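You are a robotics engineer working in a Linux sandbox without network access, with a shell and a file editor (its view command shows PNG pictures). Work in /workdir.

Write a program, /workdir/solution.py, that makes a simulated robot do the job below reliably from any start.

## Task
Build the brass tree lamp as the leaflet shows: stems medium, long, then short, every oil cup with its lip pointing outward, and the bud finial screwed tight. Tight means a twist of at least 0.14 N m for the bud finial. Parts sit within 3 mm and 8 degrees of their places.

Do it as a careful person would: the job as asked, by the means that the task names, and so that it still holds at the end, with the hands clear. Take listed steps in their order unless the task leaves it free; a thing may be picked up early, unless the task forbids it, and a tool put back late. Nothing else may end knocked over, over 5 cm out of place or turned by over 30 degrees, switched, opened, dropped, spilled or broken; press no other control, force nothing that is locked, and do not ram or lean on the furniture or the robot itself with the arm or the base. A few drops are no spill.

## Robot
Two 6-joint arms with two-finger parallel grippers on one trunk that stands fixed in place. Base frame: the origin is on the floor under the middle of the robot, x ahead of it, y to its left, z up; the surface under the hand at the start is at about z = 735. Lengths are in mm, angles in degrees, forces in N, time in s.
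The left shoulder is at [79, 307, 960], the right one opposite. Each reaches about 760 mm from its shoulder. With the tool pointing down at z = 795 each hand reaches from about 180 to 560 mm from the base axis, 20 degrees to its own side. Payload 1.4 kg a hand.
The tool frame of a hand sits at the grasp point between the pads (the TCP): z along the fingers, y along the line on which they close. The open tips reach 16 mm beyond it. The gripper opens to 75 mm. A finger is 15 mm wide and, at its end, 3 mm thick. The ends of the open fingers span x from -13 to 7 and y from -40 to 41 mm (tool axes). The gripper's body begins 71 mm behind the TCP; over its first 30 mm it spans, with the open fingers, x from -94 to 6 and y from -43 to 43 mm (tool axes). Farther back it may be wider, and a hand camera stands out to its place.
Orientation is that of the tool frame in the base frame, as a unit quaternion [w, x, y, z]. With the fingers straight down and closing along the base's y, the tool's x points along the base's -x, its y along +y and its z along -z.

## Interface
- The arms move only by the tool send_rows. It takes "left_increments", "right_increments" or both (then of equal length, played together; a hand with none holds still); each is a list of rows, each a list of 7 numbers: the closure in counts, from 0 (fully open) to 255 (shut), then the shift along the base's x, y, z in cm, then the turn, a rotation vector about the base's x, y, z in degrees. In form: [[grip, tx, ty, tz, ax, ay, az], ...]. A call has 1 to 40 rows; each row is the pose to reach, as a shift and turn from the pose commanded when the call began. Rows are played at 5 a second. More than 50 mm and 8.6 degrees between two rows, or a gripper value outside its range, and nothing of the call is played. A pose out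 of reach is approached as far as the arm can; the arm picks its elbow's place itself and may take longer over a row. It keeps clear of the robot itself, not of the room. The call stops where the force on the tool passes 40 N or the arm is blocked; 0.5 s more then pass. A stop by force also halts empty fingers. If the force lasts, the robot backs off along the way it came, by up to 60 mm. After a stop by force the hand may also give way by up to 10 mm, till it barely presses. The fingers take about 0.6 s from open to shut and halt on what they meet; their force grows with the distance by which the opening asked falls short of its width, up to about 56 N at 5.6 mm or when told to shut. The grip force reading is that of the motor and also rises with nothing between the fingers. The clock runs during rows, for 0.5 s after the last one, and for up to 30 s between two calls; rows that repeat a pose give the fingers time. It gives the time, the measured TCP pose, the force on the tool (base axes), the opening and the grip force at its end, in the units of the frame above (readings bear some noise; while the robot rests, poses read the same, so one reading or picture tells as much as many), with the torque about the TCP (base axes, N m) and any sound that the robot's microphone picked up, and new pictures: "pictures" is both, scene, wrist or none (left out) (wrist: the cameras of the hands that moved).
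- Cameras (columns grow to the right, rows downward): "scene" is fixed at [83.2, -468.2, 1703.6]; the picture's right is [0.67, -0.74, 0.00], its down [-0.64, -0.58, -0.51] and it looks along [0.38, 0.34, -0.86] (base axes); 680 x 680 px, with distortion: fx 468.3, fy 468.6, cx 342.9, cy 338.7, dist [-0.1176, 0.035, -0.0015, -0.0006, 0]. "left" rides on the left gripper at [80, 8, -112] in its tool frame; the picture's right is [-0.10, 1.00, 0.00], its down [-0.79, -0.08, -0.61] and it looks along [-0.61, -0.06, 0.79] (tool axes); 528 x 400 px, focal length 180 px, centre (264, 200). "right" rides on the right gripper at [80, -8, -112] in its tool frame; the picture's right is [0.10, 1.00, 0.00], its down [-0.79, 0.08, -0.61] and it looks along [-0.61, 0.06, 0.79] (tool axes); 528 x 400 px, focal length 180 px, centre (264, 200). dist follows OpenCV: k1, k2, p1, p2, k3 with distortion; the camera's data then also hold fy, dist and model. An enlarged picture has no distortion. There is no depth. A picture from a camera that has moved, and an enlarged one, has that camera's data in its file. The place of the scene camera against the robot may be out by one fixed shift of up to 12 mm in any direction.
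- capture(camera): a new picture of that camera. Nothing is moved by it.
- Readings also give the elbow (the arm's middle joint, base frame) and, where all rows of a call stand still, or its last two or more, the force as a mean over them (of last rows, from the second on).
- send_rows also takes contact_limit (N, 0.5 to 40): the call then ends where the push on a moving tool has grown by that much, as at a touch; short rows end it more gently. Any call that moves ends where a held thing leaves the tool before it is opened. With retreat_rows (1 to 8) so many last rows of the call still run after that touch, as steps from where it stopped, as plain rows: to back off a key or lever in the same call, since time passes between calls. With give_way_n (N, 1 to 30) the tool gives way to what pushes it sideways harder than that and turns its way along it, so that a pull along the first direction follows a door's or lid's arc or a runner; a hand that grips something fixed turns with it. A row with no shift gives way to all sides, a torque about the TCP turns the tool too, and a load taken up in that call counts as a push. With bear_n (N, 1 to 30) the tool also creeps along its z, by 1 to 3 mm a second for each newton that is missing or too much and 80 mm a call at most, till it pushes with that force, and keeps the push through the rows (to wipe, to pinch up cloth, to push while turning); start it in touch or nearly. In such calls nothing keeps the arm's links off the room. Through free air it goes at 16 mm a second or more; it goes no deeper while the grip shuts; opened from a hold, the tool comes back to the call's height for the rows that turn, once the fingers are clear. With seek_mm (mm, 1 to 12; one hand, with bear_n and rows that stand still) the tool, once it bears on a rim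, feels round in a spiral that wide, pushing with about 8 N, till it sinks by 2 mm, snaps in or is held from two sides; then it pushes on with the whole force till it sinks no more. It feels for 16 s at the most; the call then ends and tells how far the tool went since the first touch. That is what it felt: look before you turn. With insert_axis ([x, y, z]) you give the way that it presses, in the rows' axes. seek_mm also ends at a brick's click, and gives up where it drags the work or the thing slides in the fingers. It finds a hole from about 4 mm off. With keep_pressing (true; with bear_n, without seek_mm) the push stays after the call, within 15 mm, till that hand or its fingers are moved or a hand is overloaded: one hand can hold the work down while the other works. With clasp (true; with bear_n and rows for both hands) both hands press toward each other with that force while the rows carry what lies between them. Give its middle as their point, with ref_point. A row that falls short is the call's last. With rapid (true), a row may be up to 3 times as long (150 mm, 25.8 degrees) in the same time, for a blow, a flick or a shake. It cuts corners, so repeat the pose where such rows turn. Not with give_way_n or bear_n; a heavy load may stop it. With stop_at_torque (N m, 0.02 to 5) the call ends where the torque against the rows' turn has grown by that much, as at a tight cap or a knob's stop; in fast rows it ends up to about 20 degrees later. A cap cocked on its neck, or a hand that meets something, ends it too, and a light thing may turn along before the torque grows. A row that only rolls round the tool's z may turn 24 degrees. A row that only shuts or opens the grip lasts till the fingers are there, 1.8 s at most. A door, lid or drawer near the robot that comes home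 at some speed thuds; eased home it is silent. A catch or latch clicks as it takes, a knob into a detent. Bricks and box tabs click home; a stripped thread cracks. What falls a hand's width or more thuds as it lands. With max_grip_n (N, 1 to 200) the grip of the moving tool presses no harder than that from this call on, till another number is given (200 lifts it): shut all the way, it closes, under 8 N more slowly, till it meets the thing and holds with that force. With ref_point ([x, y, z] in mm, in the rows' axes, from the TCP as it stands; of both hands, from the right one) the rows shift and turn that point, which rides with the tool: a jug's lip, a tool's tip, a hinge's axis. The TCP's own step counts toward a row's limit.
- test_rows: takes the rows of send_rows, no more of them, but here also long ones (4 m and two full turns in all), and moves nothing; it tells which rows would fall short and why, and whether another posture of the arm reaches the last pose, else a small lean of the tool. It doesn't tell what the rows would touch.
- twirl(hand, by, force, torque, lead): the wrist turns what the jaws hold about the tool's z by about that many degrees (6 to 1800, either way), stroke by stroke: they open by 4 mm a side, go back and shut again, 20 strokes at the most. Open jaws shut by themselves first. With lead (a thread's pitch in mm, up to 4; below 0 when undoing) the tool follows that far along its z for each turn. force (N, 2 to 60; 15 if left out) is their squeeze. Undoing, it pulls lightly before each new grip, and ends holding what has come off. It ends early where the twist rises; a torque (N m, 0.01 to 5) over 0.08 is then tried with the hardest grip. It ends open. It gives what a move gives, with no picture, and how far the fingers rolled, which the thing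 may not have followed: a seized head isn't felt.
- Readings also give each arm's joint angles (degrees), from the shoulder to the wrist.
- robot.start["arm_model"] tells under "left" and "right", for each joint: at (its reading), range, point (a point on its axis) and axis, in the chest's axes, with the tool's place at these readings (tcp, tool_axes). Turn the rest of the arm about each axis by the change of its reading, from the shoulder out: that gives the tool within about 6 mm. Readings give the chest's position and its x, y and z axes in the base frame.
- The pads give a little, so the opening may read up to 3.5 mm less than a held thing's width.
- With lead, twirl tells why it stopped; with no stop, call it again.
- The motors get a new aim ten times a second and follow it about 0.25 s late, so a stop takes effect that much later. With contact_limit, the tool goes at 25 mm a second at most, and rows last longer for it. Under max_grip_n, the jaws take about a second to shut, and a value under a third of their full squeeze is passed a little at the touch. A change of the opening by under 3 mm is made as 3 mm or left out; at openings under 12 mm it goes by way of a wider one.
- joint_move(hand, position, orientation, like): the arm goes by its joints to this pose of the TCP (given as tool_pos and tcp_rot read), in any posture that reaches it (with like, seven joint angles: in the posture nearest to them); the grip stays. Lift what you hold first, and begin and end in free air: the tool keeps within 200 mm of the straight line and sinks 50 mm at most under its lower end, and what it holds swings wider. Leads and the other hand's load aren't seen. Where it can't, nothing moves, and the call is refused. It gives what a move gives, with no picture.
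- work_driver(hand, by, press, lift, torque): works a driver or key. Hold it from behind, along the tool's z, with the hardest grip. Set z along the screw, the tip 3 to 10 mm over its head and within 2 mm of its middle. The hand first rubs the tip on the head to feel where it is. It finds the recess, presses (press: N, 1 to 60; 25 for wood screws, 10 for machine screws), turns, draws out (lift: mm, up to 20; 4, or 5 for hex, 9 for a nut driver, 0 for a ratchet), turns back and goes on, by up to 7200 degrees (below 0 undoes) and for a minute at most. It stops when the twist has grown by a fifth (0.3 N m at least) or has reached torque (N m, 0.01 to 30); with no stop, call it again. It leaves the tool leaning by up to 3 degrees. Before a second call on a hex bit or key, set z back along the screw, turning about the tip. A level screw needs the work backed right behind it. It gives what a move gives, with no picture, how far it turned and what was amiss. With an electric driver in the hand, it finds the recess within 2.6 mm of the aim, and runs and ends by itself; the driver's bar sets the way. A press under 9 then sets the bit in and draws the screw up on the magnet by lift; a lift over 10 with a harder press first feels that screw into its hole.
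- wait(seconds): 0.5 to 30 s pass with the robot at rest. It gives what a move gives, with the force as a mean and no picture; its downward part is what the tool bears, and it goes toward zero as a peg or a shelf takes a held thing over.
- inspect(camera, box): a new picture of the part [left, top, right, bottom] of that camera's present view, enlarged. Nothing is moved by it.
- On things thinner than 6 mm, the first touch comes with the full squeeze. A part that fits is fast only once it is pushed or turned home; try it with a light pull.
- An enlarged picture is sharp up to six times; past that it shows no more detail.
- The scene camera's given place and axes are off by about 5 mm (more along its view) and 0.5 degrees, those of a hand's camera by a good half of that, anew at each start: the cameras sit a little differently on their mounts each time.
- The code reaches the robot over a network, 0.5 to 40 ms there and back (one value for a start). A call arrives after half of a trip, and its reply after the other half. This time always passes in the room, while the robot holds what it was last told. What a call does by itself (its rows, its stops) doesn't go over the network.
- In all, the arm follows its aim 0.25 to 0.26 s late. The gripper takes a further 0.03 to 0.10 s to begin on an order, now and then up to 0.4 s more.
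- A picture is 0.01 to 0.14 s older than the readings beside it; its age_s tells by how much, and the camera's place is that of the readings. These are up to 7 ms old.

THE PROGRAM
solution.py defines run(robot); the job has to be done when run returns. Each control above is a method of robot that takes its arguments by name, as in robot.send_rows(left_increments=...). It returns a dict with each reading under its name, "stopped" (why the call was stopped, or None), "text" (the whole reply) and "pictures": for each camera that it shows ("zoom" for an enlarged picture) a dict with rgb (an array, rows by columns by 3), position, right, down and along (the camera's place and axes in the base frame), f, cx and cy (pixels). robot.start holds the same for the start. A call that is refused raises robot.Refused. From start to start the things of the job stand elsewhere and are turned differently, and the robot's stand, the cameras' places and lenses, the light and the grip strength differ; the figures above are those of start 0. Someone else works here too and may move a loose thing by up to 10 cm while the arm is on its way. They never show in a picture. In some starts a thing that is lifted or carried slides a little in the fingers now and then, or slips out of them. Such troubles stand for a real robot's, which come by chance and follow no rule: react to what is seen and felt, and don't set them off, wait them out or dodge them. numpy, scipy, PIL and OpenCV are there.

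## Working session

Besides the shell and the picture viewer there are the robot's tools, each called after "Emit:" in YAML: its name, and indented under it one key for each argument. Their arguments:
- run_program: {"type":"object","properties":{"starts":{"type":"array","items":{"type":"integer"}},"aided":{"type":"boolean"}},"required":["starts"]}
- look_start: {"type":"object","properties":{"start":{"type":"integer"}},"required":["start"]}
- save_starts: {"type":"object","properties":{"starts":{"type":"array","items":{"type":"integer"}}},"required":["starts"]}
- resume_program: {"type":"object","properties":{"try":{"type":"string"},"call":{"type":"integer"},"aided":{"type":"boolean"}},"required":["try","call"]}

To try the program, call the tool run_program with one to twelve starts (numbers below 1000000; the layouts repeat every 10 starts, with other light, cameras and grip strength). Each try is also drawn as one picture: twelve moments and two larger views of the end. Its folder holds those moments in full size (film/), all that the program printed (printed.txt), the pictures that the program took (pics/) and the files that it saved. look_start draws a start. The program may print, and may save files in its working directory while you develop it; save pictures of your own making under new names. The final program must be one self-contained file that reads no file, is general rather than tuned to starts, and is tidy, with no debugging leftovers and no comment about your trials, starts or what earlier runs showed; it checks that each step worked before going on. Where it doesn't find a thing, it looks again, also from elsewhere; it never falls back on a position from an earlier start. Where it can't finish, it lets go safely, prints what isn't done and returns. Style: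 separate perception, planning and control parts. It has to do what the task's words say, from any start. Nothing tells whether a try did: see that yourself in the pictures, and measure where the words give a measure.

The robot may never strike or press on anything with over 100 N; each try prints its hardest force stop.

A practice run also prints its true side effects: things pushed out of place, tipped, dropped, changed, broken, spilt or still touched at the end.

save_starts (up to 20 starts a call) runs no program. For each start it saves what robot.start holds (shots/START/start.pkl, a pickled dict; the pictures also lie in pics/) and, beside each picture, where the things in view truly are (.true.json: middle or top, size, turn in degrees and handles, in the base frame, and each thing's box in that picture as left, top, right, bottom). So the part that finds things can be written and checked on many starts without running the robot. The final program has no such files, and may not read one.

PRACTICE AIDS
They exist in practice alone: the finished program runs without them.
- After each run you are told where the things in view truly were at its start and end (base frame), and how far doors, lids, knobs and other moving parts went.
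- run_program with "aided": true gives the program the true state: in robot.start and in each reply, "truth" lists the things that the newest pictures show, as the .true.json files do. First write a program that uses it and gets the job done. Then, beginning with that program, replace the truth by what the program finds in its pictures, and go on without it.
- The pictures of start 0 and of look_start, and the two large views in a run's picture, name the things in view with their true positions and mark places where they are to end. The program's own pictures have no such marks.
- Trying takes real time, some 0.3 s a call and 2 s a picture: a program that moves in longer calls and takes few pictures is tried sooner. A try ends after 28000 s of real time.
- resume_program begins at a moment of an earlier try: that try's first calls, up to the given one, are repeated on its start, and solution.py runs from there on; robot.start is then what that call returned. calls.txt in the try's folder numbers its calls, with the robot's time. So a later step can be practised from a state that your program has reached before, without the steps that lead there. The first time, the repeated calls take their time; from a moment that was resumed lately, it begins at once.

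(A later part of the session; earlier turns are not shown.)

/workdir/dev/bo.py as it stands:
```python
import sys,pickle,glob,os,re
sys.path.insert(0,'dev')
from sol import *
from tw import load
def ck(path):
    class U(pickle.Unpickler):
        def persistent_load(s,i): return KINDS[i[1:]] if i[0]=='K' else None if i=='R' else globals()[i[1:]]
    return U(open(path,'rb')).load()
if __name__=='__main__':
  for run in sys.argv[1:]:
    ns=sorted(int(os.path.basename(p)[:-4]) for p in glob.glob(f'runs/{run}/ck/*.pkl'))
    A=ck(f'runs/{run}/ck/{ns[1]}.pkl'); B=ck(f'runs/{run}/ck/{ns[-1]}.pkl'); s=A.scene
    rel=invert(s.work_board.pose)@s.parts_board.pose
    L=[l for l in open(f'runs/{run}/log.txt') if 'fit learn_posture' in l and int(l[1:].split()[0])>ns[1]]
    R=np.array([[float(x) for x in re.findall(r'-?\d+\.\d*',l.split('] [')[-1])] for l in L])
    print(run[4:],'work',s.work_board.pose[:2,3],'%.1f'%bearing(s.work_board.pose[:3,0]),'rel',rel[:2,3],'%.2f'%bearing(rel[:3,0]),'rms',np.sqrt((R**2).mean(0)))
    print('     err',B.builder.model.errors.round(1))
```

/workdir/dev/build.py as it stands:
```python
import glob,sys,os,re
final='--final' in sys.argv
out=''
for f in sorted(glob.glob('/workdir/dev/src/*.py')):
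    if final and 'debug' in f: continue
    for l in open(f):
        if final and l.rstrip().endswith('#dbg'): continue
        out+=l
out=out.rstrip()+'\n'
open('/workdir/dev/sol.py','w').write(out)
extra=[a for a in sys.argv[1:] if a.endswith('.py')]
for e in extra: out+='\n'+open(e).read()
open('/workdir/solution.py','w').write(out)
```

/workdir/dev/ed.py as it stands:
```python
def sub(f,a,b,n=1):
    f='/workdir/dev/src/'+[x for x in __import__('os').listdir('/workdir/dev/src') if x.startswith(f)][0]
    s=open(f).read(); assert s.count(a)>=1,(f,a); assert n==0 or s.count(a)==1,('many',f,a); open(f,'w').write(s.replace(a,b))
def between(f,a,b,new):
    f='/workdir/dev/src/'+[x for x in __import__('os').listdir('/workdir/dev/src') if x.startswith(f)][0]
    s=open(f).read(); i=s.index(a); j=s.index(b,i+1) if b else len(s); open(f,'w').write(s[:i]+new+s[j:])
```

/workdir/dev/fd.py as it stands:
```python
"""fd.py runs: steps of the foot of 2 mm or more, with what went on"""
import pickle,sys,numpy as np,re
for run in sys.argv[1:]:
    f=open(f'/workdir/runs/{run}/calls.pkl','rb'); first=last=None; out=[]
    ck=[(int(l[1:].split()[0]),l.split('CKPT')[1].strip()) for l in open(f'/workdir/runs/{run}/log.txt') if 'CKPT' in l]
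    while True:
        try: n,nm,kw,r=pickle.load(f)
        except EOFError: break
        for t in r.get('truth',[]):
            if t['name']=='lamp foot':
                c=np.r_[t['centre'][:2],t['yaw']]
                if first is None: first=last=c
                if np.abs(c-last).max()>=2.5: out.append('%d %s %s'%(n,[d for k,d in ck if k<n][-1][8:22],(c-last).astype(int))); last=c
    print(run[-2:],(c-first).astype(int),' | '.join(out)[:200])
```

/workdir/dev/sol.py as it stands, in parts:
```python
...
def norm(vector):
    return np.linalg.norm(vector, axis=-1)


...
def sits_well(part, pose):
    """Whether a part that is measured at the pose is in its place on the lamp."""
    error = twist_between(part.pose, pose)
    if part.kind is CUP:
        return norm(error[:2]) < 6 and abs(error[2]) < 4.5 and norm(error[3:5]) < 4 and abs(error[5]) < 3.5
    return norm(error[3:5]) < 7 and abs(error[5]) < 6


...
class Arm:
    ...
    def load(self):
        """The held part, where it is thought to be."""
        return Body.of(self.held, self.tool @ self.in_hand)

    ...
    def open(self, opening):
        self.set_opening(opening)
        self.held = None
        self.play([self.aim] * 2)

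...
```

Emit:
run_program:
  starts: [80,83,84,85,86,89]
  aided: true

```text
start 80: the program ran to its end; ended at 1270 s after 848 calls; force stops 0; side effects: none; picture: runs/024_start80/film.png
truly, at the start (base frame, mm): medium lamp stem middle [669.0, -376.0, 757.0], turned -153.0 degrees; four-armed crown middle [520.0, 140.0, 759.0], turned -90.0 degrees; brass oil cup middle [391.0, 344.0, 760.0], turned 2.0 degrees; brass oil cup middle [487.0, 366.0, 760.0], turned 100.0 degrees; brass oil cup middle [561.0, 360.0, 760.0], turned 110.0 degrees; brass oil cup middle [390.0, 212.0, 760.0], turned 175.0 degrees; long lamp stem middle [637.0, -515.0, 750.0], turned 88.0 degrees; three-armed crown middle [428.0, -476.0, 759.0], turned -12.0 degrees; brass oil cup middle [360.0, 303.0, 751.0], turned 46.0 degrees; brass oil cup middle [486.0, 275.0, 760.0], turned -110.0 degrees; brass oil cup middle [563.0, 272.0, 760.0], turned -30.0 degrees; short lamp stem middle [551.0, -473.0, 761.0], turned -163.0 degrees; bud finial middle [672.0, -294.0, 748.0], turned -57.0 degrees; lamp foot middle [478.0, -260.0, 863.0], turned -90.0 degrees; green school t-shirt middle [423.0, 561.0, 769.0], its own corners (two of the hem, then the upper outer ends) [[436.0, 528.0, 745.0], [440.0, 554.0, 740.0], [508.0, 619.0, 740.0], [321.0, 534.0, 740.0]], the middle of its top edge [405.0, 605.0, 741.0], 22% lying open; washing basket middle [420.0, 555.0, 780.0], turned 0.0 degrees
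truly, at the end (base frame, mm): medium lamp stem middle [475.0, -260.0, 809.0], turned -151.0 degrees; four-armed crown middle [475.0, -261.0, 843.0], turned -179.0 degrees; brass oil cup middle [415.0, -323.0, 848.0], turned -134.0 degrees; brass oil cup middle [537.0, -261.0, 932.0], turned -1.0 degrees; brass oil cup middle [446.0, -206.0, 932.0], turned 118.0 degrees; brass oil cup middle [534.0, -200.0, 848.0], turned 46.0 degrees; long lamp stem middle [475.0, -260.0, 885.0], turned -96.0 degrees; three-armed crown middle [469.0, -248.0, 927.0], turned 29.0 degrees; brass oil cup middle [443.0, -314.0, 932.0], turned -121.0 degrees; brass oil cup middle [413.0, -201.0, 848.0], turned 136.0 degrees; brass oil cup middle [538.0, -321.0, 848.0], turned -46.0 degrees; short lamp stem middle [475.0, -260.0, 953.0], turned -143.0 degrees; bud finial middle [476.0, -260.0, 993.0], turned -47.0 degrees; green school t-shirt middle [423.0, 561.0, 769.0], its own corners (two of the hem, then the upper outer ends) [[436.0, 528.0, 745.0], [440.0, 554.0, 740.0], [508.0, 619.0, 740.0], [321.0, 534.0, 740.0]], the middle of its top edge [405.0, 605.0, 741.0], 22% lying open; washing basket middle [420.0, 555.0, 780.0], turned 0.0 degrees; lamp parts board middle [488.0, 230.0, 741.0], turned -90.0 degrees
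The lamp is built and the finial is tight.

start 83: the program ran to its end; ended at 1126 s after 759 calls; force stops 0; side effects: none; picture: runs/024_start83/film.png
truly, at the start (base frame, mm): medium lamp stem middle [622.0, -316.0, 757.0], turned 39.0 degrees; four-armed crown middle [520.0, 90.0, 759.0], turned -90.0 degrees; brass oil cup middle [370.0, 315.0, 760.0], turned -172.0 degrees; brass oil cup middle [455.0, 308.0, 760.0], turned 136.0 degrees; brass oil cup middle [561.0, 310.0, 760.0], turned 110.0 degrees; brass oil cup middle [389.0, 61.0, 760.0], turned 163.0 degrees; long lamp stem middle [592.0, -483.0, 777.0], turned 171.0 degrees; three-armed crown middle [461.0, -531.0, 759.0], turned -69.0 degrees; brass oil cup middle [349.0, 203.0, 747.0], turned -76.0 degrees; brass oil cup middle [469.0, 209.0, 760.0], turned 148.0 degrees; brass oil cup middle [563.0, 222.0, 760.0], turned -30.0 degrees; short lamp stem middle [573.0, -540.0, 761.0], turned -90.0 degrees; bud finial middle [573.0, -220.0, 773.0], turned -90.0 degrees; lamp foot middle [478.0, -310.0, 863.0], turned -90.0 degrees; green school t-shirt middle [423.0, 511.0, 769.0], its own corners (two of the hem, then the upper outer ends) [[436.0, 478.0, 745.0], [440.0, 504.0, 740.0], [508.0, 569.0, 740.0], [321.0, 484.0, 740.0]], the middle of its top edge [405.0, 555.0, 741.0], 22% lying open; washing basket middle [420.0, 505.0, 780.0], turned 0.0 degrees
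truly, at the end (base frame, mm): medium lamp stem middle [478.0, -310.0, 809.0], turned 103.0 degrees; four-armed crown middle [478.0, -310.0, 843.0], turned -179.0 degrees; brass oil cup middle [539.0, -310.0, 932.0], turned 1.0 degrees; brass oil cup middle [537.0, -249.0, 848.0], turned 45.0 degrees; brass oil cup middle [447.0, -256.0, 932.0], turned 120.0 degrees; brass oil cup middle [539.0, -369.0, 848.0], turned -46.0 degrees; long lamp stem middle [478.0, -310.0, 885.0], turned 180.0 degrees; three-armed crown middle [492.0, -309.0, 927.0], turned -90.0 degrees; brass oil cup middle [448.0, -362.0, 932.0], turned -120.0 degrees; brass oil cup middle [417.0, -372.0, 848.0], turned -134.0 degrees; brass oil cup middle [417.0, -251.0, 848.0], turned 136.0 degrees; short lamp stem middle [478.0, -310.0, 953.0], turned -58.0 degrees; bud finial middle [478.0, -310.0, 993.0], turned 54.0 degrees; green school t-shirt middle [423.0, 511.0, 769.0], its own corners (two of the hem, then the upper outer ends) [[436.0, 478.0, 745.0], [440.0, 504.0, 740.0], [508.0, 569.0, 740.0], [321.0, 484.0, 740.0]], the middle of its top edge [405.0, 555.0, 741.0], 22% lying open; washing basket middle [420.0, 505.0, 780.0], turned 0.0 degrees; lamp foot middle [478.0, -310.0, 863.0], turned -91.0 degrees
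The lamp is built and the finial is tight.

start 84: the program ran to its end; ended at 1259 s after 865 calls; force stops 0; side effects: none; picture: runs/024_start84/film.png
truly, at the start (base frame, mm): medium lamp stem middle [637.0, -380.0, 757.0], turned -36.0 degrees; four-armed crown middle [452.0, 62.0, 759.0], turned 97.0 degrees; brass oil cup middle [352.0, 372.0, 747.0], turned -95.0 degrees; brass oil cup middle [487.0, 366.0, 760.0], turned 100.0 degrees; brass oil cup middle [561.0, 360.0, 760.0], turned 110.0 degrees; brass oil cup middle [380.0, 196.0, 760.0], turned 120.0 degrees; long lamp stem middle [560.0, -467.0, 777.0], turned 139.0 degrees; three-armed crown middle [407.0, -448.0, 759.0], turned -179.0 degrees; brass oil cup middle [343.0, 275.0, 747.0], turned 168.0 degrees; brass oil cup middle [486.0, 275.0, 760.0], turned -110.0 degrees; brass oil cup middle [563.0, 272.0, 760.0], turned -30.0 degrees; short lamp stem middle [547.0, -548.0, 751.0], turned 167.0 degrees; bud finial middle [625.0, -298.0, 748.0], turned 122.0 degrees; lamp foot middle [478.0, -260.0, 863.0], turned -90.0 degrees; green school t-shirt middle [423.0, 561.0, 769.0], its own corners (two of the hem, then the upper outer ends) [[436.0, 528.0, 745.0], [440.0, 554.0, 740.0], [508.0, 619.0, 740.0], [321.0, 534.0, 740.0]], the middle of its top edge [405.0, 605.0, 741.0], 22% lying open; washing basket middle [420.0, 555.0, 780.0], turned 0.0 degrees
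truly, at the end (base frame, mm): medium lamp stem middle [478.0, -260.0, 809.0], turned -55.0 degrees; four-armed crown middle [477.0, -260.0, 843.0], turned 0.0 degrees; brass oil cup middle [446.0, -208.0, 932.0], turned 121.0 degrees; brass oil cup middle [416.0, -200.0, 848.0], turned 135.0 degrees; brass oil cup middle [540.0, -259.0, 932.0], turned 0.0 degrees; brass oil cup middle [538.0, -199.0, 848.0], turned 45.0 degrees; long lamp stem middle [478.0, -261.0, 885.0], turned 93.0 degrees; three-armed crown middle [492.0, -261.0, 927.0], turned -89.0 degrees; brass oil cup middle [416.0, -322.0, 848.0], turned -135.0 degrees; brass oil cup middle [537.0, -321.0, 848.0], turned -47.0 degrees; brass oil cup middle [448.0, -314.0, 932.0], turned -119.0 degrees; short lamp stem middle [478.0, -261.0, 953.0], turned 158.0 degrees; bud finial middle [478.0, -260.0, 993.0], turned -38.0 degrees; green school t-shirt middle [423.0, 561.0, 769.0], its own corners (two of the hem, then the upper outer ends) [[436.0, 528.0, 745.0], [440.0, 554.0, 740.0], [508.0, 619.0, 740.0], [321.0, 534.0, 740.0]], the middle of its top edge [405.0, 605.0, 741.0], 22% lying open; washing basket middle [420.0, 555.0, 780.0], turned 0.0 degrees; lamp foot middle [478.0, -260.0, 863.0], turned -90.0 degrees
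Setback in fitting the four-armed crown: the bud finial is not under the hand
The lamp is built and the finial is tight.

start 85: the program ran to its end; ended at 1219 s after 828 calls; force stops 0; side effects: none; picture: runs/024_start85/film.png
truly, at the start (base frame, mm): medium lamp stem middle [624.0, -253.0, 757.0], turned 11.0 degrees; four-armed crown middle [520.0, 190.0, 759.0], turned -90.0 degrees; brass oil cup middle [416.0, 410.0, 760.0], turned 60.0 degrees; brass oil cup middle [487.0, 416.0, 760.0], turned 100.0 degrees; brass oil cup middle [561.0, 410.0, 760.0], turned 110.0 degrees; brass oil cup middle [385.0, 154.0, 760.0], turned 43.0 degrees; long lamp stem middle [343.0, -342.0, 750.0], turned -89.0 degrees; three-armed crown middle [482.0, -438.0, 759.0], turned 121.0 degrees; brass oil cup middle [352.0, 319.0, 747.0], turned -95.0 degrees; brass oil cup middle [459.0, 307.0, 760.0], turned 160.0 degrees; brass oil cup middle [563.0, 322.0, 760.0], turned -30.0 degrees; short lamp stem middle [640.0, -457.0, 751.0], turned -78.0 degrees; bud finial middle [586.0, -154.0, 760.0], turned 170.0 degrees; green school t-shirt middle [423.0, 611.0, 769.0], its own corners (two of the hem, then the upper outer ends) [[436.0, 578.0, 745.0], [440.0, 604.0, 740.0], [508.0, 669.0, 740.0], [321.0, 584.0, 740.0]], the middle of its top edge [405.0, 655.0, 741.0], 22% lying open; washing basket middle [420.0, 605.0, 780.0], turned 0.0 degrees; lamp foot middle [478.0, -210.0, 863.0], turned -90.0 degrees
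truly, at the end (base frame, mm): medium lamp stem middle [477.0, -210.0, 809.0], turned -16.0 degrees; four-armed crown middle [477.0, -211.0, 843.0], turned -90.0 degrees; brass oil cup middle [416.0, -272.0, 848.0], turned -135.0 degrees; brass oil cup middle [417.0, -151.0, 848.0], turned 135.0 degrees; brass oil cup middle [446.0, -263.0, 932.0], turned -120.0 degrees; brass oil cup middle [537.0, -150.0, 848.0], turned 45.0 degrees; long lamp stem middle [477.0, -210.0, 885.0], turned -100.0 degrees; three-armed crown middle [470.0, -222.0, 927.0], turned 149.0 degrees; brass oil cup middle [446.0, -156.0, 932.0], turned 119.0 degrees; brass oil cup middle [538.0, -210.0, 932.0], turned -1.0 degrees; brass oil cup middle [537.0, -270.0, 848.0], turned -47.0 degrees; short lamp stem middle [477.0, -211.0, 953.0], turned 23.0 degrees; bud finial middle [477.0, -210.0, 993.0], turned -46.0 degrees; lamp parts board middle [488.0, 280.0, 741.0], turned -90.0 degrees; green school t-shirt middle [423.0, 611.0, 769.0], its own corners (two of the hem, then the upper outer ends) [[436.0, 578.0, 745.0], [440.0, 604.0, 740.0], [508.0, 669.0, 740.0], [321.0, 584.0, 740.0]], the middle of its top edge [405.0, 655.0, 741.0], 22% lying open; washing basket middle [420.0, 605.0, 780.0], turned 0.0 degrees
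Setback in fitting the four-armed crown: the four-armed crown needs another grasp
Setback in setting a cup on the four-armed crown: the oil cup slipped out of the fingers
The lamp is built and the finial is tight.

start 86: the program ran to its end; ended at 1246 s after 841 calls; force stops 0; side effects: none; picture: runs/024_start86/film.png
truly, at the start (base frame, mm): medium lamp stem middle [646.0, -322.0, 757.0], turned -5.0 degrees; four-armed crown middle [520.0, 140.0, 759.0], turned -90.0 degrees; brass oil cup middle [406.0, 339.0, 760.0], turned 150.0 degrees; brass oil cup middle [487.0, 366.0, 760.0], turned 100.0 degrees; brass oil cup middle [561.0, 360.0, 760.0], turned 110.0 degrees; brass oil cup middle [393.0, 112.0, 760.0], turned -15.0 degrees; long lamp stem middle [573.0, -425.0, 777.0], turned -90.0 degrees; three-armed crown middle [448.0, -499.0, 759.0], turned -128.0 degrees; brass oil cup middle [400.0, 224.0, 760.0], turned 45.0 degrees; brass oil cup middle [486.0, 275.0, 760.0], turned -110.0 degrees; brass oil cup middle [563.0, 272.0, 760.0], turned -30.0 degrees; short lamp stem middle [573.0, -490.0, 761.0], turned -90.0 degrees; bud finial middle [669.0, -210.0, 748.0], turned -31.0 degrees; green school t-shirt middle [423.0, 561.0, 769.0], its own corners (two of the hem, then the upper outer ends) [[436.0, 528.0, 745.0], [440.0, 554.0, 740.0], [508.0, 619.0, 740.0], [321.0, 534.0, 740.0]], the middle of its top edge [405.0, 605.0, 741.0], 22% lying open; washing basket middle [420.0, 555.0, 780.0], turned 0.0 degrees; lamp foot middle [478.0, -260.0, 863.0], turned -90.0 degrees
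truly, at the end (base frame, mm): medium lamp stem middle [477.0, -260.0, 809.0], turned -32.0 degrees; four-armed crown middle [477.0, -261.0, 843.0], turned 180.0 degrees; brass oil cup middle [416.0, -200.0, 848.0], turned 134.0 degrees; brass oil cup middle [538.0, -259.0, 932.0], turned 0.0 degrees; brass oil cup middle [446.0, -206.0, 932.0], turned 120.0 degrees; brass oil cup middle [538.0, -200.0, 848.0], turned 45.0 degrees; long lamp stem middle [477.0, -261.0, 885.0], turned -58.0 degrees; three-armed crown middle [491.0, -260.0, 927.0], turned -90.0 degrees; brass oil cup middle [446.0, -315.0, 932.0], turned -119.0 degrees; brass oil cup middle [416.0, -321.0, 848.0], turned -135.0 degrees; brass oil cup middle [537.0, -322.0, 848.0], turned -47.0 degrees; short lamp stem middle [477.0, -260.0, 953.0], turned -20.0 degrees; bud finial middle [478.0, -260.0, 993.0], turned -57.0 degrees; green school t-shirt middle [423.0, 561.0, 769.0], its own corners (two of the hem, then the upper outer ends) [[436.0, 528.0, 745.0], [440.0, 554.0, 740.0], [508.0, 619.0, 740.0], [321.0, 534.0, 740.0]], the middle of its top edge [405.0, 605.0, 741.0], 22% lying open; washing basket middle [420.0, 555.0, 780.0], turned 0.0 degrees; lamp work board middle [488.0, -330.0, 747.0], turned -90.0 degrees
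Setback in setting a cup on the four-armed crown: the oil cup is not under the hand
The lamp is built and the finial is tight.

start 89: the program ran to its end; ended at 1159 s after 802 calls; force stops 0; side effects: none; picture: runs/024_start89/film.png
truly, at the start (base frame, mm): medium lamp stem middle [592.0, -255.0, 769.0], turned 125.0 degrees; four-armed crown middle [520.0, 140.0, 759.0], turned -90.0 degrees; brass oil cup middle [416.0, 360.0, 760.0], turned 60.0 degrees; brass oil cup middle [487.0, 366.0, 760.0], turned 100.0 degrees; brass oil cup middle [561.0, 360.0, 760.0], turned 110.0 degrees; brass oil cup middle [391.0, 161.0, 760.0], turned -54.0 degrees; long lamp stem middle [563.0, -398.0, 777.0], turned -7.0 degrees; three-armed crown middle [413.0, -466.0, 759.0], turned 105.0 degrees; brass oil cup middle [351.0, 256.0, 747.0], turned -110.0 degrees; brass oil cup middle [486.0, 275.0, 760.0], turned -110.0 degrees; brass oil cup middle [563.0, 272.0, 760.0], turned -30.0 degrees; short lamp stem middle [594.0, -514.0, 761.0], turned -29.0 degrees; bud finial middle [655.0, -313.0, 748.0], turned 156.0 degrees; lamp foot middle [478.0, -260.0, 863.0], turned -90.0 degrees; green school t-shirt middle [423.0, 561.0, 769.0], its own corners (two of the hem, then the upper outer ends) [[436.0, 528.0, 745.0], [440.0, 554.0, 740.0], [508.0, 619.0, 740.0], [321.0, 534.0, 740.0]], the middle of its top edge [405.0, 605.0, 741.0], 22% lying open; washing basket middle [420.0, 555.0, 780.0], turned 0.0 degrees
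truly, at the end (base frame, mm): medium lamp stem middle [478.0, -260.0, 809.0], turned -171.0 degrees; four-armed crown middle [478.0, -260.0, 843.0], turned -178.0 degrees; brass oil cup middle [539.0, -259.0, 932.0], turned 1.0 degrees; brass oil cup middle [416.0, -202.0, 848.0], turned 136.0 degrees; brass oil cup middle [447.0, -314.0, 932.0], turned -119.0 degrees; brass oil cup middle [420.0, -323.0, 848.0], turned -134.0 degrees; long lamp stem middle [478.0, -260.0, 885.0], turned -64.0 degrees; three-armed crown middle [471.0, -273.0, 927.0], turned 151.0 degrees; brass oil cup middle [447.0, -207.0, 932.0], turned 120.0 degrees; brass oil cup middle [536.0, -199.0, 848.0], turned 46.0 degrees; brass oil cup middle [541.0, -319.0, 848.0], turned -45.0 degrees; short lamp stem middle [478.0, -261.0, 953.0], turned 58.0 degrees; bud finial middle [478.0, -260.0, 993.0], turned -14.0 degrees; green school t-shirt middle [423.0, 561.0, 769.0], its own corners (two of the hem, then the upper outer ends) [[436.0, 528.0, 745.0], [440.0, 554.0, 740.0], [508.0, 619.0, 740.0], [321.0, 534.0, 740.0]], the middle of its top edge [405.0, 605.0, 741.0], 22% lying open; washing basket middle [420.0, 555.0, 780.0], turned 0.0 degrees; lamp foot middle [478.0, -260.0, 863.0], turned -90.0 degrees
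Setback in setting a cup on the four-armed crown: the oil cup slipped out of the fingers
Setback in setting a cup on the three-armed crown: no way to set the oil cup down
The lamp is built and the finial is tight.
```

```bash
cd /workdir; R="024_start80 024_start83 024_start84 024_start85 024_start86 024_start89"; python3 dev/rc.py $R | grep -v long | sort -k2,2 -s | cut -c1-200; python3 dev/fd.py $R; grep -h RECHECK runs/024_*/log.txt | awk '{print $NF}' | sort | uniq -c; for s in 80 84 86; do grep -A22 UPSET runs/024_start$s/log.txt | grep -v "fit learn" | cut -c1-150; echo; done; grep -c CRASH runs/024*/log.txt
```

```text
80 four plan a=57 a 56.2 tcp [-5.9 -4.5 19.8] clear 2.8 at [-99.  -0. -57.] F -0.2 -1.8 M 0.10 F  1.2 -4.3 M-0.02 foot [0. 0.]
83 four plan a=57 a 56.7 tcp [-4.8 -4.3 20.3] clear 2.4 at [-100.    0.  -58.] F -0.6 -2.6 M 0.04 F -0.5 -2.7 M 0.03 foot [0. 0.]
84 four plan a=57 a 56.7 tcp [-4.6 -5.7 20.5] clear 2.8 at [-101.    0.  -57.] F -1.4 -1.9 M 0.09 F -0.5 -2.5 M 0.06 foot [0. 0.]
85 four plan a=57 a 56.0 tcp [-6.8 -0.9 27.9] clear 2.2 at [-98.  -1. -58.] F -0.1 -2.6 M 0.05 F -0.3 -2.8 M 0.08 foot [0. 0.]
86 four plan a=57 a 56.3 tcp [-5.8 -5.  22.3] clear 2.7 at [-100.   -0.  -58.] F -0.1 -2.0 M 0.11 F  0.1 -1.9 M 0.08 foot [0. 0.]
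89 four plan a=57 a 55.0 tcp [-5.4 -5.7 26.7] clear 1.2 at [-99.  -0. -60.] F -1.8 -1.0 M 0.01 F -1.5 -2.1 M 0.09 foot [0. 0.]
80 medi plan a=56 a 55.7 tcp [-8.   1.5 27.5] clear 2.4 at [-99.  -1. -58.] F  0.4 -1.3 M 0.09 F -0.5 -0.5 M 0.10 foot [0. 0.]
83 medi plan a=56 a 55.7 tcp [-2.7  7.5 30.4] clear 2.2 at [-100.    0.  -59.] F -0.9  1.1 M 0.09 F -0.5 -1.2 M 0.08 foot [0. 0.]
84 medi plan a=57 a 58.4 tcp [-8.4 -1.4 25.5] clear 6.4 at [-104.    0.  -54.] F -0.8 -0.3 M 0.07 F -1.6 -0.8 M 0.06 foot [0. 0.]
85 medi plan a=56 a 56.2 tcp [-7.  -6.4 27.1] clear 4.1 at [-101.    0.  -56.] F -1.0 -1.7 M 0.04 F -1.3 -1.8 M 0.10 foot [0. 0.]
86 medi plan a=56 a 55.1 tcp [-7.  -2.4 25.9] clear 1.0 at [-98.  -0. -59.] F  0.5 -0.4 M 0.09 F  0.0 -1.7 M 0.09 foot [0. 0.]
89 medi plan a=60 a 60.3 tcp [-3.   5.6 26.4] clear 7.6 at [-105.    1.  -53.] F  0.1  0.8 M 0.08 F  0.5 -1.1 M 0.04 foot [0. 0.]
80 [-2  0  0] 
83 [ 0  0 -1] 
84 [0 0 0] 
85 [-1  0 -1] 
86 [0 0 0] 
89 [0 0 0] 
      1 False
     41 True
[114 166s c67] UPSET oil cup(392,331 t0) l c259 a=60 wp=60 az=21 -> (275,-74 t130)
[117 174s c68] look oil cup 0.94 [ 0.32 -0.58  0.5   3.41  1.93 -1.74]
[119 176s c68] look oil cup 0.75 [-0.08  0.31 -0.03 -1.39 -0.54 -0.41]
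[122 182s c68] gripped oil cup width 42.2 of 41.0 [-0.19 -0.08 -0.15 -0.45  0.44 -0.36]
[124 184s c68] in hand oil cup 0.89 [-0.08  0.08 -0.12  2.55  0.14 -0.62] width 42.2
[129 191s c68] in hand oil cup 0.88 [-1.34 -0.08 -0.97  0.31  0.01 -0.63] width 42.2
[132 194s c68] down F [-0.1  0.3  1. ] M [-0.01  0.01  0.02] lag [-0.  -0.  -0.   0.   0.   0.4]
[142 207s c72]   found oil cup [232.62   8.25 747.35] tilt 0 yaw -173 match 0.92
[149 222s c77]   found oil cup [233.99  -0.18 745.42] tilt 0 yaw -173 match 0.88
[149 222s c77] behind long stem 2.456731553238857 2.456731553238857
[149 222s c77] behind three-armed crown 3.046615591995118 3.046615591995118
[149 222s c77] behind short stem 2.1727480894950286 2.1727480894950286
[149 222s c78] behind bud finial 12.110387790446138 18.332783042126977
[149 222s c78] MOVE bud finial(672,-299 t93) r c32 a=180 END wp=48 az=30 -> (302,-610 t90)
[152 231s c79] look bud finial 0.84 [-2.58 -1.64 -1.58 -3.64 -0.72  4.34]
[154 233s c79] look bud finial 0.85 [-0.14 -0.08 -0.5   1.82  0.92 -3.62]

[115 159s c66] UPSET oil cup(539,266 t0) l c262 a=56 wp=56 az=-29 -> (278,10 t126)
[118 166s c67] look oil cup 0.84 [-0.09  0.2   0.03  3.54 -2.43 -0.57]
[120 168s c67] look oil cup 0.71 [ 0.25  0.36 -0.26 -0.46 -0.74 -0.4 ]
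[123 173s c67] gripped oil cup width 40.6 of 41.0 [ 0.03 -0.22  0.07 -0.36 -0.19  0.65]
[125 175s c67] in hand oil cup 0.83 [ 1.44 -0.16  1.34  0.74  0.22 -0.56] width 40.6
[130 183s c67] in hand oil cup 0.89 [-1.21  0.31 -0.93  0.87 -0.05 -1.32] width 40.6
[133 186s c67] down F [ 1.1  0.1 -0.9] M [0.   0.04 0.02] lag [ 0.3   0.04 -0.05  0.5   0.3  -0.6 ]
[143 199s c71]   found oil cup [292.62  42.29 745.56] tilt 180 yaw -31 match 0.82
[149 206s c76]   found oil cup [293.16  41.08 744.16] tilt 179 yaw -31 match 0.78
[149 206s c76] behind long stem 0.832337125346308 0.832337125346308
[149 206s c76] behind three-armed crown 2.8271459522896283 2.8271459522896283
[149 206s c76] behind short stem 5.690156741261539 5.690156741261539
[149 206s c76] behind bud finial 9.871568909724886 inf
[149 206s c77] MOVE bud finial(622,-295 t95) r c29 a=135 END wp=41 az=30 -> (259,-637 t90)
[152 215s c77] look bud finial 0.88 [ 3.49  2.25  2.04 -2.72  0.43  4.08]
[154 216s c77] look bud finial 0.00 [ 0.    0.    0.   -2.88 -8.33 -3.96]

[113 161s c68] UPSET oil cup(390,206 t0) l c249 a=57 wp=57 az=46 -> (275,-98 t127)
[116 170s c68] look oil cup 0.90 [ 0.51 -0.29 -0.28  2.98  0.13 -3.13]
[118 172s c68] look oil cup 0.72 [-0.02  0.15  0.09 -0.71  0.1  -0.25]
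[121 178s c68] gripped oil cup width 40.5 of 41.0 [ 0.07 -0.05  0.06  0.68  0.58 -0.89]
[123 179s c68] in hand oil cup 0.75 [-0.06  0.76 -0.52  2.35  0.01 -1.35] width 40.5
[128 187s c69] in hand oil cup 0.84 [-0.97 -0.09 -0.9   0.86  0.02 -1.38] width 40.5
[131 190s c69] down F [ 0.9 -0.4 -1.5] M [-0.01 -0.02  0.03] lag [ 0.24 -0.04 -0.14  0.2   0.5  -0.7 ]
[141 204s c73]   found oil cup [310.81 -33.48 746.39] tilt 178 yaw -106 match 0.80
[147 212s c77]   found oil cup [312.3  -33.66 745.94] tilt 179 yaw -106 match 0.75
[147 212s c77] behind long stem 0.8021457561910484 0.8021457561910484
[147 212s c77] behind three-armed crown 3.0821737532857996 3.0821737532857996
[147 212s c77] behind short stem 2.426412141969568 2.426412141969568
[147 212s c78] behind bud finial 23.95517123844108 31.18778467764466
[147 212s c79] MOVE bud finial(668,-208 t90) r c43 a=138 wp=54 az=-70 -> (285,-598 t90)
[150 223s c79] look bud finial 0.83 [ 3.14  0.93  0.78 -0.44 -0.91  1.07]
[152 225s c79] look bud finial 0.88 [ 0.09 -0.07  1.44 -1.19  1.57  1.87]

runs/024_start80/log.txt:0
runs/024_start83/log.txt:0
runs/024_start84/log.txt:0
runs/024_start85/log.txt:0
runs/024_start86/log.txt:0
runs/024_start89/log.txt:0
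```

```bash
cd /workdir; for s in 84 86; do grep -A16 "MOVE oil cup(.* t1[78]" runs/024_start$s/log.txt | grep -v "fit learn" | cut -c1-130; echo; done; grep -B4 "RECHECK.*False" runs/024_*/log.txt | cut -c1-200; grep -B12 -A16 "no way to set" runs/024_start89/log.txt | grep -v "fit learn" | cut -c1-150; grep -B7 -A12 "needs another" runs/024_start85/log.txt | grep -v "fit learn" | cut -c1-150
```

```text
[617 807s c148] MOVE oil cup(293,41 t179) r c54 a=-132 wp=49 az=-238 -> (330,-20 t88)
[621 819s c148] look oil cup 0.73 [-1.08  0.56  0.77 -3.6   9.62  0.33]
[623 821s c148] look oil cup 0.72 [ 0.72  0.36 -0.35  0.28 -2.    1.58]
[626 826s c148] gripped oil cup width 41.5 of 41.0 [1.   0.22 0.61 0.74 1.85 3.47]
[628 828s c149] in hand oil cup 0.80 [-5.12 -1.26 -3.66 -0.88 -0.2   2.36] width 41.5
[633 835s c149] in hand oil cup 0.74 [ 6.41  0.14  3.58  0.21 -0.18 -0.23] width 41.5
[636 838s c149] down F [-1.   1.6 -0.3] M [ 0.01  0.01 -0.01] lag [-0.   0.  -0.  -0.4 -0.6 -0.8]
[645 846s c152]   found oil cup [316.96 -10.8  747.71] tilt 0 yaw 130 match 0.94
[652 859s c156]   found oil cup [317.73 -18.95 745.77] tilt 0 yaw 129 match 0.87
[652 859s c156] ==== CKPT setting a cup on the three-armed crown
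[652 859s c156] MOVE oil cup(318,-19 t0) r c5 a=16 wp=16 az=-51 -> goal

[576 788s c152] MOVE oil cup(312,-34 t179) r c57 a=-129 wp=50 az=64 -> (338,-25 t85)
[580 797s c152] look oil cup 0.79 [ 0.34 -0.44  0.17 -2.23 -2.98  0.56]
[582 799s c152] look oil cup 0.71 [ 1.77 -0.87  1.99  0.34 -0.88 -2.37]
[584 803s c152] STOPPED stopped in row 7 (right hand): the force on the tool changed by as much as was asked; the commanded pose n
[585 805s c152] gripped oil cup width 41.4 of 41.0 [ 0.17  0.05 -0.01  0.58  1.71  3.94]
[587 807s c153] in hand oil cup 0.63 [-1.41  1.62 -1.39  1.29 -0.47 -0.15] width 41.4
[592 815s c153] in hand oil cup 0.66 [ 2.47  1.83  2.08  0.93  0.55 -0.36] width 41.4
[596 820s c153] down F [-0.3 -0.4  1.1] M [-0.02 -0.01  0.01] lag [ 0.19  0.2  -0.05 -0.5  -0.3  -0.3 ]
[605 828s c157]   found oil cup [342.39 -36.76 747.6 ] tilt 0 yaw -71 match 0.96
[611 835s c161]   found oil cup [343.59 -36.11 746.73] tilt 0 yaw -70 match 0.91
[611 835s c161] ==== CKPT setting a cup on the three-armed crown

runs/024_start89/log.txt-[621 816s c145] RECHECK four-armed crown -127.0 True
runs/024_start89/log.txt-[623 819s c146] CHECK oil cup 0.78 0.88 [-1.08 -1.66 -1.91  2.33 -2.4  -5.74] base [-0.08 -0.08 -0.2   0.33  0.25  0.48]
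runs/024_start89/log.txt-[625 821s c146] CHECK oil cup 0.85 0.91 [ 1.68 -1.49 -0.63  3.74 -1.09 -5.93] base [-0.87 -0.71 -0.67 -0.73 -0.73  1.26]
runs/024_start89/log.txt-[627 823s c146] CHECK oil cup 0.77 0.90 [-0.66  0.23 -1.89  0.22 -1.9  -3.78] base [-0.18  0.02  0.29 -0.28  0.85 -0.08]
runs/024_start89/log.txt:[627 823s c146] RECHECK four-armed crown -37.0 False
[532 710s c136] inserted 11.5 of 11.1
[532 710s c136] entered F [1.  0.1 0.8] M [-0.01 -0.01 -0.01] lag [-0.33 -0.01 -0.01 -0.32 -0.69 -2.74]
[533 710s c136] crown back 0.0
[534 710s c136] seated F [-0.2  0.1  1.8] M [0.02 0.02 0.04] lag [ 0.1   0.04  0.07 -0.1   0.4  -0.7 ]
[539 713s c136] CHECK oil cup 0.77 0.96 [ 0.27 -0.28  0.15 -0.33  0.58 -0.57] base [ 0.31  0.17 -0.15  2.42 -1.11 -1.68]
[539 713s c136] ==== CKPT setting a cup on the three-armed crown
[539 713s c137] MOVE oil cup(303,238 t57) l c27 a=-51 wp=15 az=21 -> (364,96 t0)
[542 719s c138] look oil cup 0.86 [-0.92  2.3   1.63 -0.85  0.01 -3.41]
[544 721s c138] look oil cup 0.83 [-0.32 -0.22 -0.14 -1.11 -0.02  0.97]
[547 726s c138] gripped oil cup width 41.1 of 41.0 [ 0.22  0.07 -0.4  -0.21 -1.08  1.97]
[549 728s c138] in hand oil cup 0.85 [-0.37 -7.03 -0.19 -1.59 -0.41  0.84] width 41.1
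[549 728s c138] SETBACK no way to set the oil cup down 
[549 728s c138] ==== CKPT setting a cup on the three-armed crown
[551 730s c138] STRAY [430.22 430.78 755.  ] area 6522 cut 3.7 scale 1.00
[554 732s c138] in hand oil cup 0.83 [-0.95 -0.24 -1.49  0.63  0.91 -1.12] width 41.1
[557 736s c138] down F [ 1.3  1.2 -1.4] M [ 0.01 -0.02  0.02] lag [-0.01  0.09 -0.26 -0.8  -1.1   0.6 ]
[561 739s c139] look oil cup 0.87 [-0.28  0.45 -1.77 -6.71 -1.77 -3.32]
[561 739s c139] MOVE oil cup(381,202 t55) l c19 a=-24 wp=31 az=-15 -> (292,84 t0)
[564 741s c140] look oil cup 0.91 [ 0.67 -0.37 -0.15  3.35  0.37 -1.34]
[566 743s c140] look oil cup 0.93 [-0.02  0.02 -1.19 -2.79  0.36  1.75]
[569 748s c140] gripped oil cup width 40.8 of 41.0 [ 0.31 -0.13 -0.28 -0.71 -1.09  1.42]
[571 750s c140] in hand oil cup 0.77 [-0.95  0.9   2.16  0.49  0.04  0.08] width 40.8
[576 756s c140] in hand oil cup 0.73 [-0.6  -0.19 -0.87 -0.75  0.24  1.04] width 40.8
[579 759s c140] down F [ 1.  -0.3 -1.3] M [-0.02  0.03 -0.04] lag [-0.13 -0.02 -0.09  0.3  -1.    0.4 ]
[583 762s c141] look oil cup 0.88 [ 0.1   0.08  0.53  1.11 -1.6  -3.93]
[130 191s c64] in hand bud finial 0.87 [-1.12 -0.15 -1.11  0.31 -0.22 -0.31] width 26.6
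[133 195s c64] down F [ 0.7 -0.2  0.4] M [0.08 0.05 0.01] lag [-0.09 -0.24 -0.01  0.   -0.4  -0.3 ]
[137 198s c64] look bud finial 0.73 [ 2.3   2.6  -2.41  2.81 -3.24 -0.05]
[137 198s c65] MOVE four-armed crown(502,182 t0) r c16 a=57 wp=57 az=87 -> goal
[142 215s c65] look four-armed crown 0.97 [-0.46 -0.19 -0.07 -2.39 13.06  0.92]
[142 215s c65] SETBACK the four-armed crown needs another grasp 
[142 215s c65] ==== CKPT fitting the four-armed crown
[142 215s c66] behind long stem 2.3152809655690096 2.3152809655690096
[142 215s c66] behind three-armed crown 3.065202847235258 3.065202847235258
[142 215s c66] behind short stem 1.6217687039822621 1.6217687039822621
[142 215s c66] behind bud finial 2.834167384152821 2.834167384152821
[142 215s c66] MOVE four-armed crown(500,195 t0) r c19 a=57 wp=57 az=57 -> goal
[145 218s c66] look four-armed crown 0.96 [ 0.22 -0.2  -0.25 -0.39  0.27  1.01]
[147 219s c66] look four-armed crown 0.91 [-0.11  0.3   0.28 -0.42 -0.86 -1.07]
[150 224s c66] gripped four-armed crown width 25.6 of 27.0 [-0.16 -0.22 -0.04 -0.07 -0.18  0.42]
[152 226s c67] in hand four-armed crown 0.83 [-0.35 -0.68 -0.27  0.8  -0.15 -1.42] width 25.6
[154 230s c67] in hand four-armed crown 0.80 [-0.29 -0.21 -0.27  5.61  0.01  3.56] width 25.5
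```

```bash
cd /workdir/dev; cat > e64.py <<'E'
from ed import *
sub('d_','norm(error[3:5]) < 4 and abs(error[5]) < 3.5','norm(error[3:5]) < 4 and -7 < error[5] < 3.5')
E
python3 e64.py; cd ..; python3 dev/build.py; ls dev/*.py | tr '\n' ' '; sed -n 1,60p dev/mock.py | cut -c1-200; python3 - <<'E'
import json,numpy as np,collections
for s in range(10):
    T=json.load(open(f'/workdir/shots/{s}/pics/000_scene.true.json'))
    T=T if isinstance(T,list) else T.get('things',T)
    f=[t for t in T if t['name']=='lamp foot'][0]['centre']
    print(s,f[:2],' '.join('%s(%d,%d,%d)'%(t['name'].replace('brass oil ','')[:3],t['centre'][0],t['centre'][1]-f[1],t['centre'][2]-735) for t in T if any(k in t['name'] for k in('stem','crown','cup','finial'))))
E
```

```text
dev/b1.py dev/b2.py dev/bo.py dev/bo2.py dev/build.py dev/c1.py dev/c2.py dev/c3.py dev/c4.py dev/c5.py dev/c6.py dev/cy.py dev/e1.py dev/e2.py dev/e3.py dev/e4.py dev/e40.py dev/e41.py dev/e42.py dev/e43.py dev/e44.py dev/e50.py dev/e51.py dev/e52.py dev/e53.py dev/e54.py dev/e55.py dev/e56.py dev/e57.py dev/e58.py dev/e59.py dev/e60.py dev/e61.py dev/e62.py dev/e63.py dev/e64.py dev/ed.py dev/ev.py dev/ev2.py dev/ev3.py dev/ev4.py dev/ev5.py dev/ev6.py dev/ev7.py dev/ev8.py dev/ev9.py dev/f1.py dev/f2.py dev/fa.py dev/fd.py dev/fs.py dev/ft.py dev/gr.py dev/gr2.py dev/gr3.py dev/gr4.py dev/kin.py dev/lagq.py dev/ld.py dev/lint.py dev/m.py dev/mf.py dev/mm.py dev/mock.py dev/p1.py dev/p2.py dev/p3.py dev/p4.py dev/per.py dev/pl54.py dev/q1.py dev/r1.py dev/r2.py dev/r3.py dev/r4.py dev/r5.py dev/r6.py dev/r7.py dev/rc.py dev/replay.py dev/rs.py dev/s1.py dev/s2.py dev/sb.py dev/sl.py dev/sol.py dev/t1.py dev/t2.py dev/t3.py dev/t4.py dev/t5.py dev/t6.py dev/tip.py dev/tip2.py dev/tip3.py dev/tip4.py dev/tip5.py dev/tip6.py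 dev/tip7.py dev/tip8.py dev/tw.py dev/tw2.py dev/v1.py dev/v2.py dev/v3.py dev/w1.py dev/w2.py dev/w3.py dev/w4.py dev/when.py dev/wk.py dev/wk0.py dev/wk1.py dev/wk2.py dev/wk3.py dev/wk4.py dev/wk5.py dev/wk6.py dev/x1.py dev/x2.py dev/x3.py dev/x4.py dev/x7.py dev/x8.py """Local stand-in for the robot: kinematics with errors + flat renderer. usage: mock.py layout [seed] [move] [slip]"""
import sys,os,runpy,pickle,json,time,traceback
os.environ['OMP_NUM_THREADS']='1'
sys.path.insert(0,'/workdir/dev')
import io,contextlib
with contextlib.redirect_stdout(io.StringIO()):
    from p1 import *
class Refused(Exception): pass
class Mock:
    Refused=Refused
    def __init__(s,layout,seed,flags):
        s.rng=rng=np.random.default_rng(seed); s.flags=flags; st=pickle.load(open(f'/workdir/shots/{layout}/start.pkl','rb')); s.sc=scene_of(layout,rng); s.t=0; s.A={}
        while sum(b.kind is CUP for b in s.sc.loose)<7:
            p=s.sc.parts_board.pose[:3,3]+[rng.uniform(-80,80),rng.uniform(0,140),0]
            if min(norm(b.middle[:2]-p[:2])-b.kind.radius for b in s.sc.loose)>40: s.sc.loose.append(Body.of(CUP,shift(p)@turn('z',rng.uniform(0,360))))
        s.parts=s.sc.loose
        for side in('left','right'):
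            a=A(side); a.cmd=pread(side,st); a.mount=invert(a.cmd)@cam_pose(st['pictures'][side]); a.model.mount=nudge(a.mount,rng.normal(size=6)*[.2,.2,.2,2.3,1.5,1.8])
            a.model._use(rng.normal(size=18)*([.4]*3+[7]*3+[1.7]*6+[0]*6)); a.q=a.model.read_joints(a.cmd); a.open=75.; a.held=None; s.A[side]=a
        s.start={**s.read(),'arm_model':st['arm_model'],'chest position':st['chest position'],'pictures':{k:s.shot(k) for k in s.A},'truth':[]}
    def read(s,stopped=None):
        r={'time':s.t,'stopped':stopped,'text':''}
        for k,a in s.A.items():
            P=a.model.read_pose(a.q); r[k+'_tool_pos']=list(P[:3,3]+s.rng.normal(size=3)*.1); r[k+'_tcp_rot']=list(np.roll(Rotation.from_matrix(P[:3,:3]).as_quat(),1))
            r[k+'_gripper_width']=a.open; r[k+'_contact_force']=list(s.rng.normal(size=3)); r[k+'_moment']=list(s.rng.normal(size=3)*.03); r[k+'_finger_force']=0.
        return r
    def shot(s,side,b=(0,0,528,400)):
        a=s.A[side]; k=528/(b[2]-b[0]); f=179.8*k; c=(np.array([264,200])-b[:2])*k; C=a.model.camera(a.q); im=np.empty((800,1056,3),np.uint8); im[:]=(120,150,190); L=[]
        def add(P,col,bias=0):
            l=apply(invert(C),P)
            if l[:,2].max()<12: return
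            if l[:,2].min()<12:
                i,j=np.nonzero((l[:,2]>12)[:,None]&(l[:,2]<=12)[None]); t=((12-l[i,2])/(l[j,2]-l[i,2]))[:,None]; l=np.vstack([l[l[:,2]>12],l[i]*(1-t)+l[j]*t])
            L.append((norm(l.mean(0))+bias,cv2.convexHull((((c+f*l[:,:2]/l[:,2:])*2-.5)*16).round().astype(np.int32)),col))
        for bd in s.sc.boards: add(apply(bd.pose,bd.pieces[0]),(70,110,75),1e4)
        for bd in [s.sc.foot]+s.parts:
            n0=len(L)
            for p in bd.pieces: add(apply(bd.pose,p),(120,100,30) if bd.kind is CUP else (200,160,50))
            if bd.kind is CUP and len(L)>n0 and (C[:3,3]-bd.pose[:3,3])@bd.pose[:3,2]>24:
                d=min(x[0] for x in L[n0:]); n1=len(L)
                for p in CUP_TOP: add(apply(bd.pose,p),(215,170,60))
                for p in CUP_MOUTH: add(apply(bd.pose,p),(110,85,25))
                for p in WICK: add(apply(bd.pose,p),(235,230,220))
                L[n1:]=[(d-.01-1e-4*i,)+x[1:] for i,x in enumerate(L[n1:])]
        for o in s.A.values():
            T=o.model.tool(o.q)
            for F in finger_poses(o.open):
                for p in FINGER_PIECES: add(apply(T@F,p),(45,45,45),-100*(o is a))
            for p in HAND_PIECES: add(apply(T,p),(45,45,45))
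        for _,h,col in sorted(L,key=lambda x:-x[0]): cv2.fillConvexPoly(im,h,col,shift=4)
        R=a.model.read_pose(a.q)@a.mount
        return dict(rgb=cv2.GaussianBlur(cv2.resize(im,(528,400),interpolation=cv2.INTER_AREA),(0,0),.6),f=f,cx=c[0],cy=c[1],position=list(R[:3,3]),right=list(R[:3,0]),down=list(R[:3,1]),along=list(R[
    def capture(s,camera): return {'text':'','pictures':{camera:s.shot(camera)}}
    def inspect(s,camera,box):
        assert 0<=box[0]<box[2]<=528 and 0<=box[1]<box[3]<=400,box
        return {'text':'','pictures':{'zoom':s.shot(camera,np.array(box))}}
    def wait(s,seconds): s.t+=seconds; return s.read()
    def settle(s,b):
        P=b.pose
        if b.kind.reversible and P[2,2]<-.7: P=P@shift(b.kind.middle)@turn('y',180)@shift(-b.kind.middle)
0 [478.0, -260.0] med(669,-116,22) fou(520,400,24) cup(391,604,25) cup(487,626,25) cup(561,620,25) cup(390,472,25) lon(637,-255,15) thr(428,-216,24) cup(360,563,16) cup(486,535,25) cup(563,532,25) sho(551,-213,26) bud(672,-34,13)
1 [478.0, -160.0] med(626,-100,22) fou(499,402,24) cup(396,622,25) cup(467,628,25) cup(541,623,25) cup(378,367,25) lon(516,-155,42) thr(405,-218,24) cup(381,475,25) cup(378,541,25) cup(542,534,25) sho(558,-301,16) bud(588,17,25)
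2 [478.0, -310.0] med(627,2,22) fou(520,400,24) cup(356,649,12) cup(445,614,25) cup(561,620,25) cup(390,356,25) lon(493,-182,42) thr(369,-226,24) cup(414,529,25) cup(486,535,25) cup(563,532,25) sho(641,-242,16) bud(668,90,13)
3 [478.0, -310.0] med(622,-6,22) fou(520,400,24) cup(370,625,25) cup(455,618,25) cup(561,620,25) cup(389,371,25) lon(592,-173,42) thr(461,-221,24) cup(349,513,12) cup(469,519,25) cup(563,532,25) sho(573,-230,26) bud(573,90,38)
4 [478.0, -260.0] med(637,-120,22) fou(452,322,24) cup(352,632,12) cup(487,626,25) cup(561,620,25) cup(380,456,25) lon(560,-207,42) thr(407,-188,24) cup(343,535,12) cup(486,535,25) cup(563,532,25) sho(547,-288,16) bud(625,-38,13)Traceback (most recent call last):
  File "<stdin>", line 5, in <module>
IndexError: list index out of range
```

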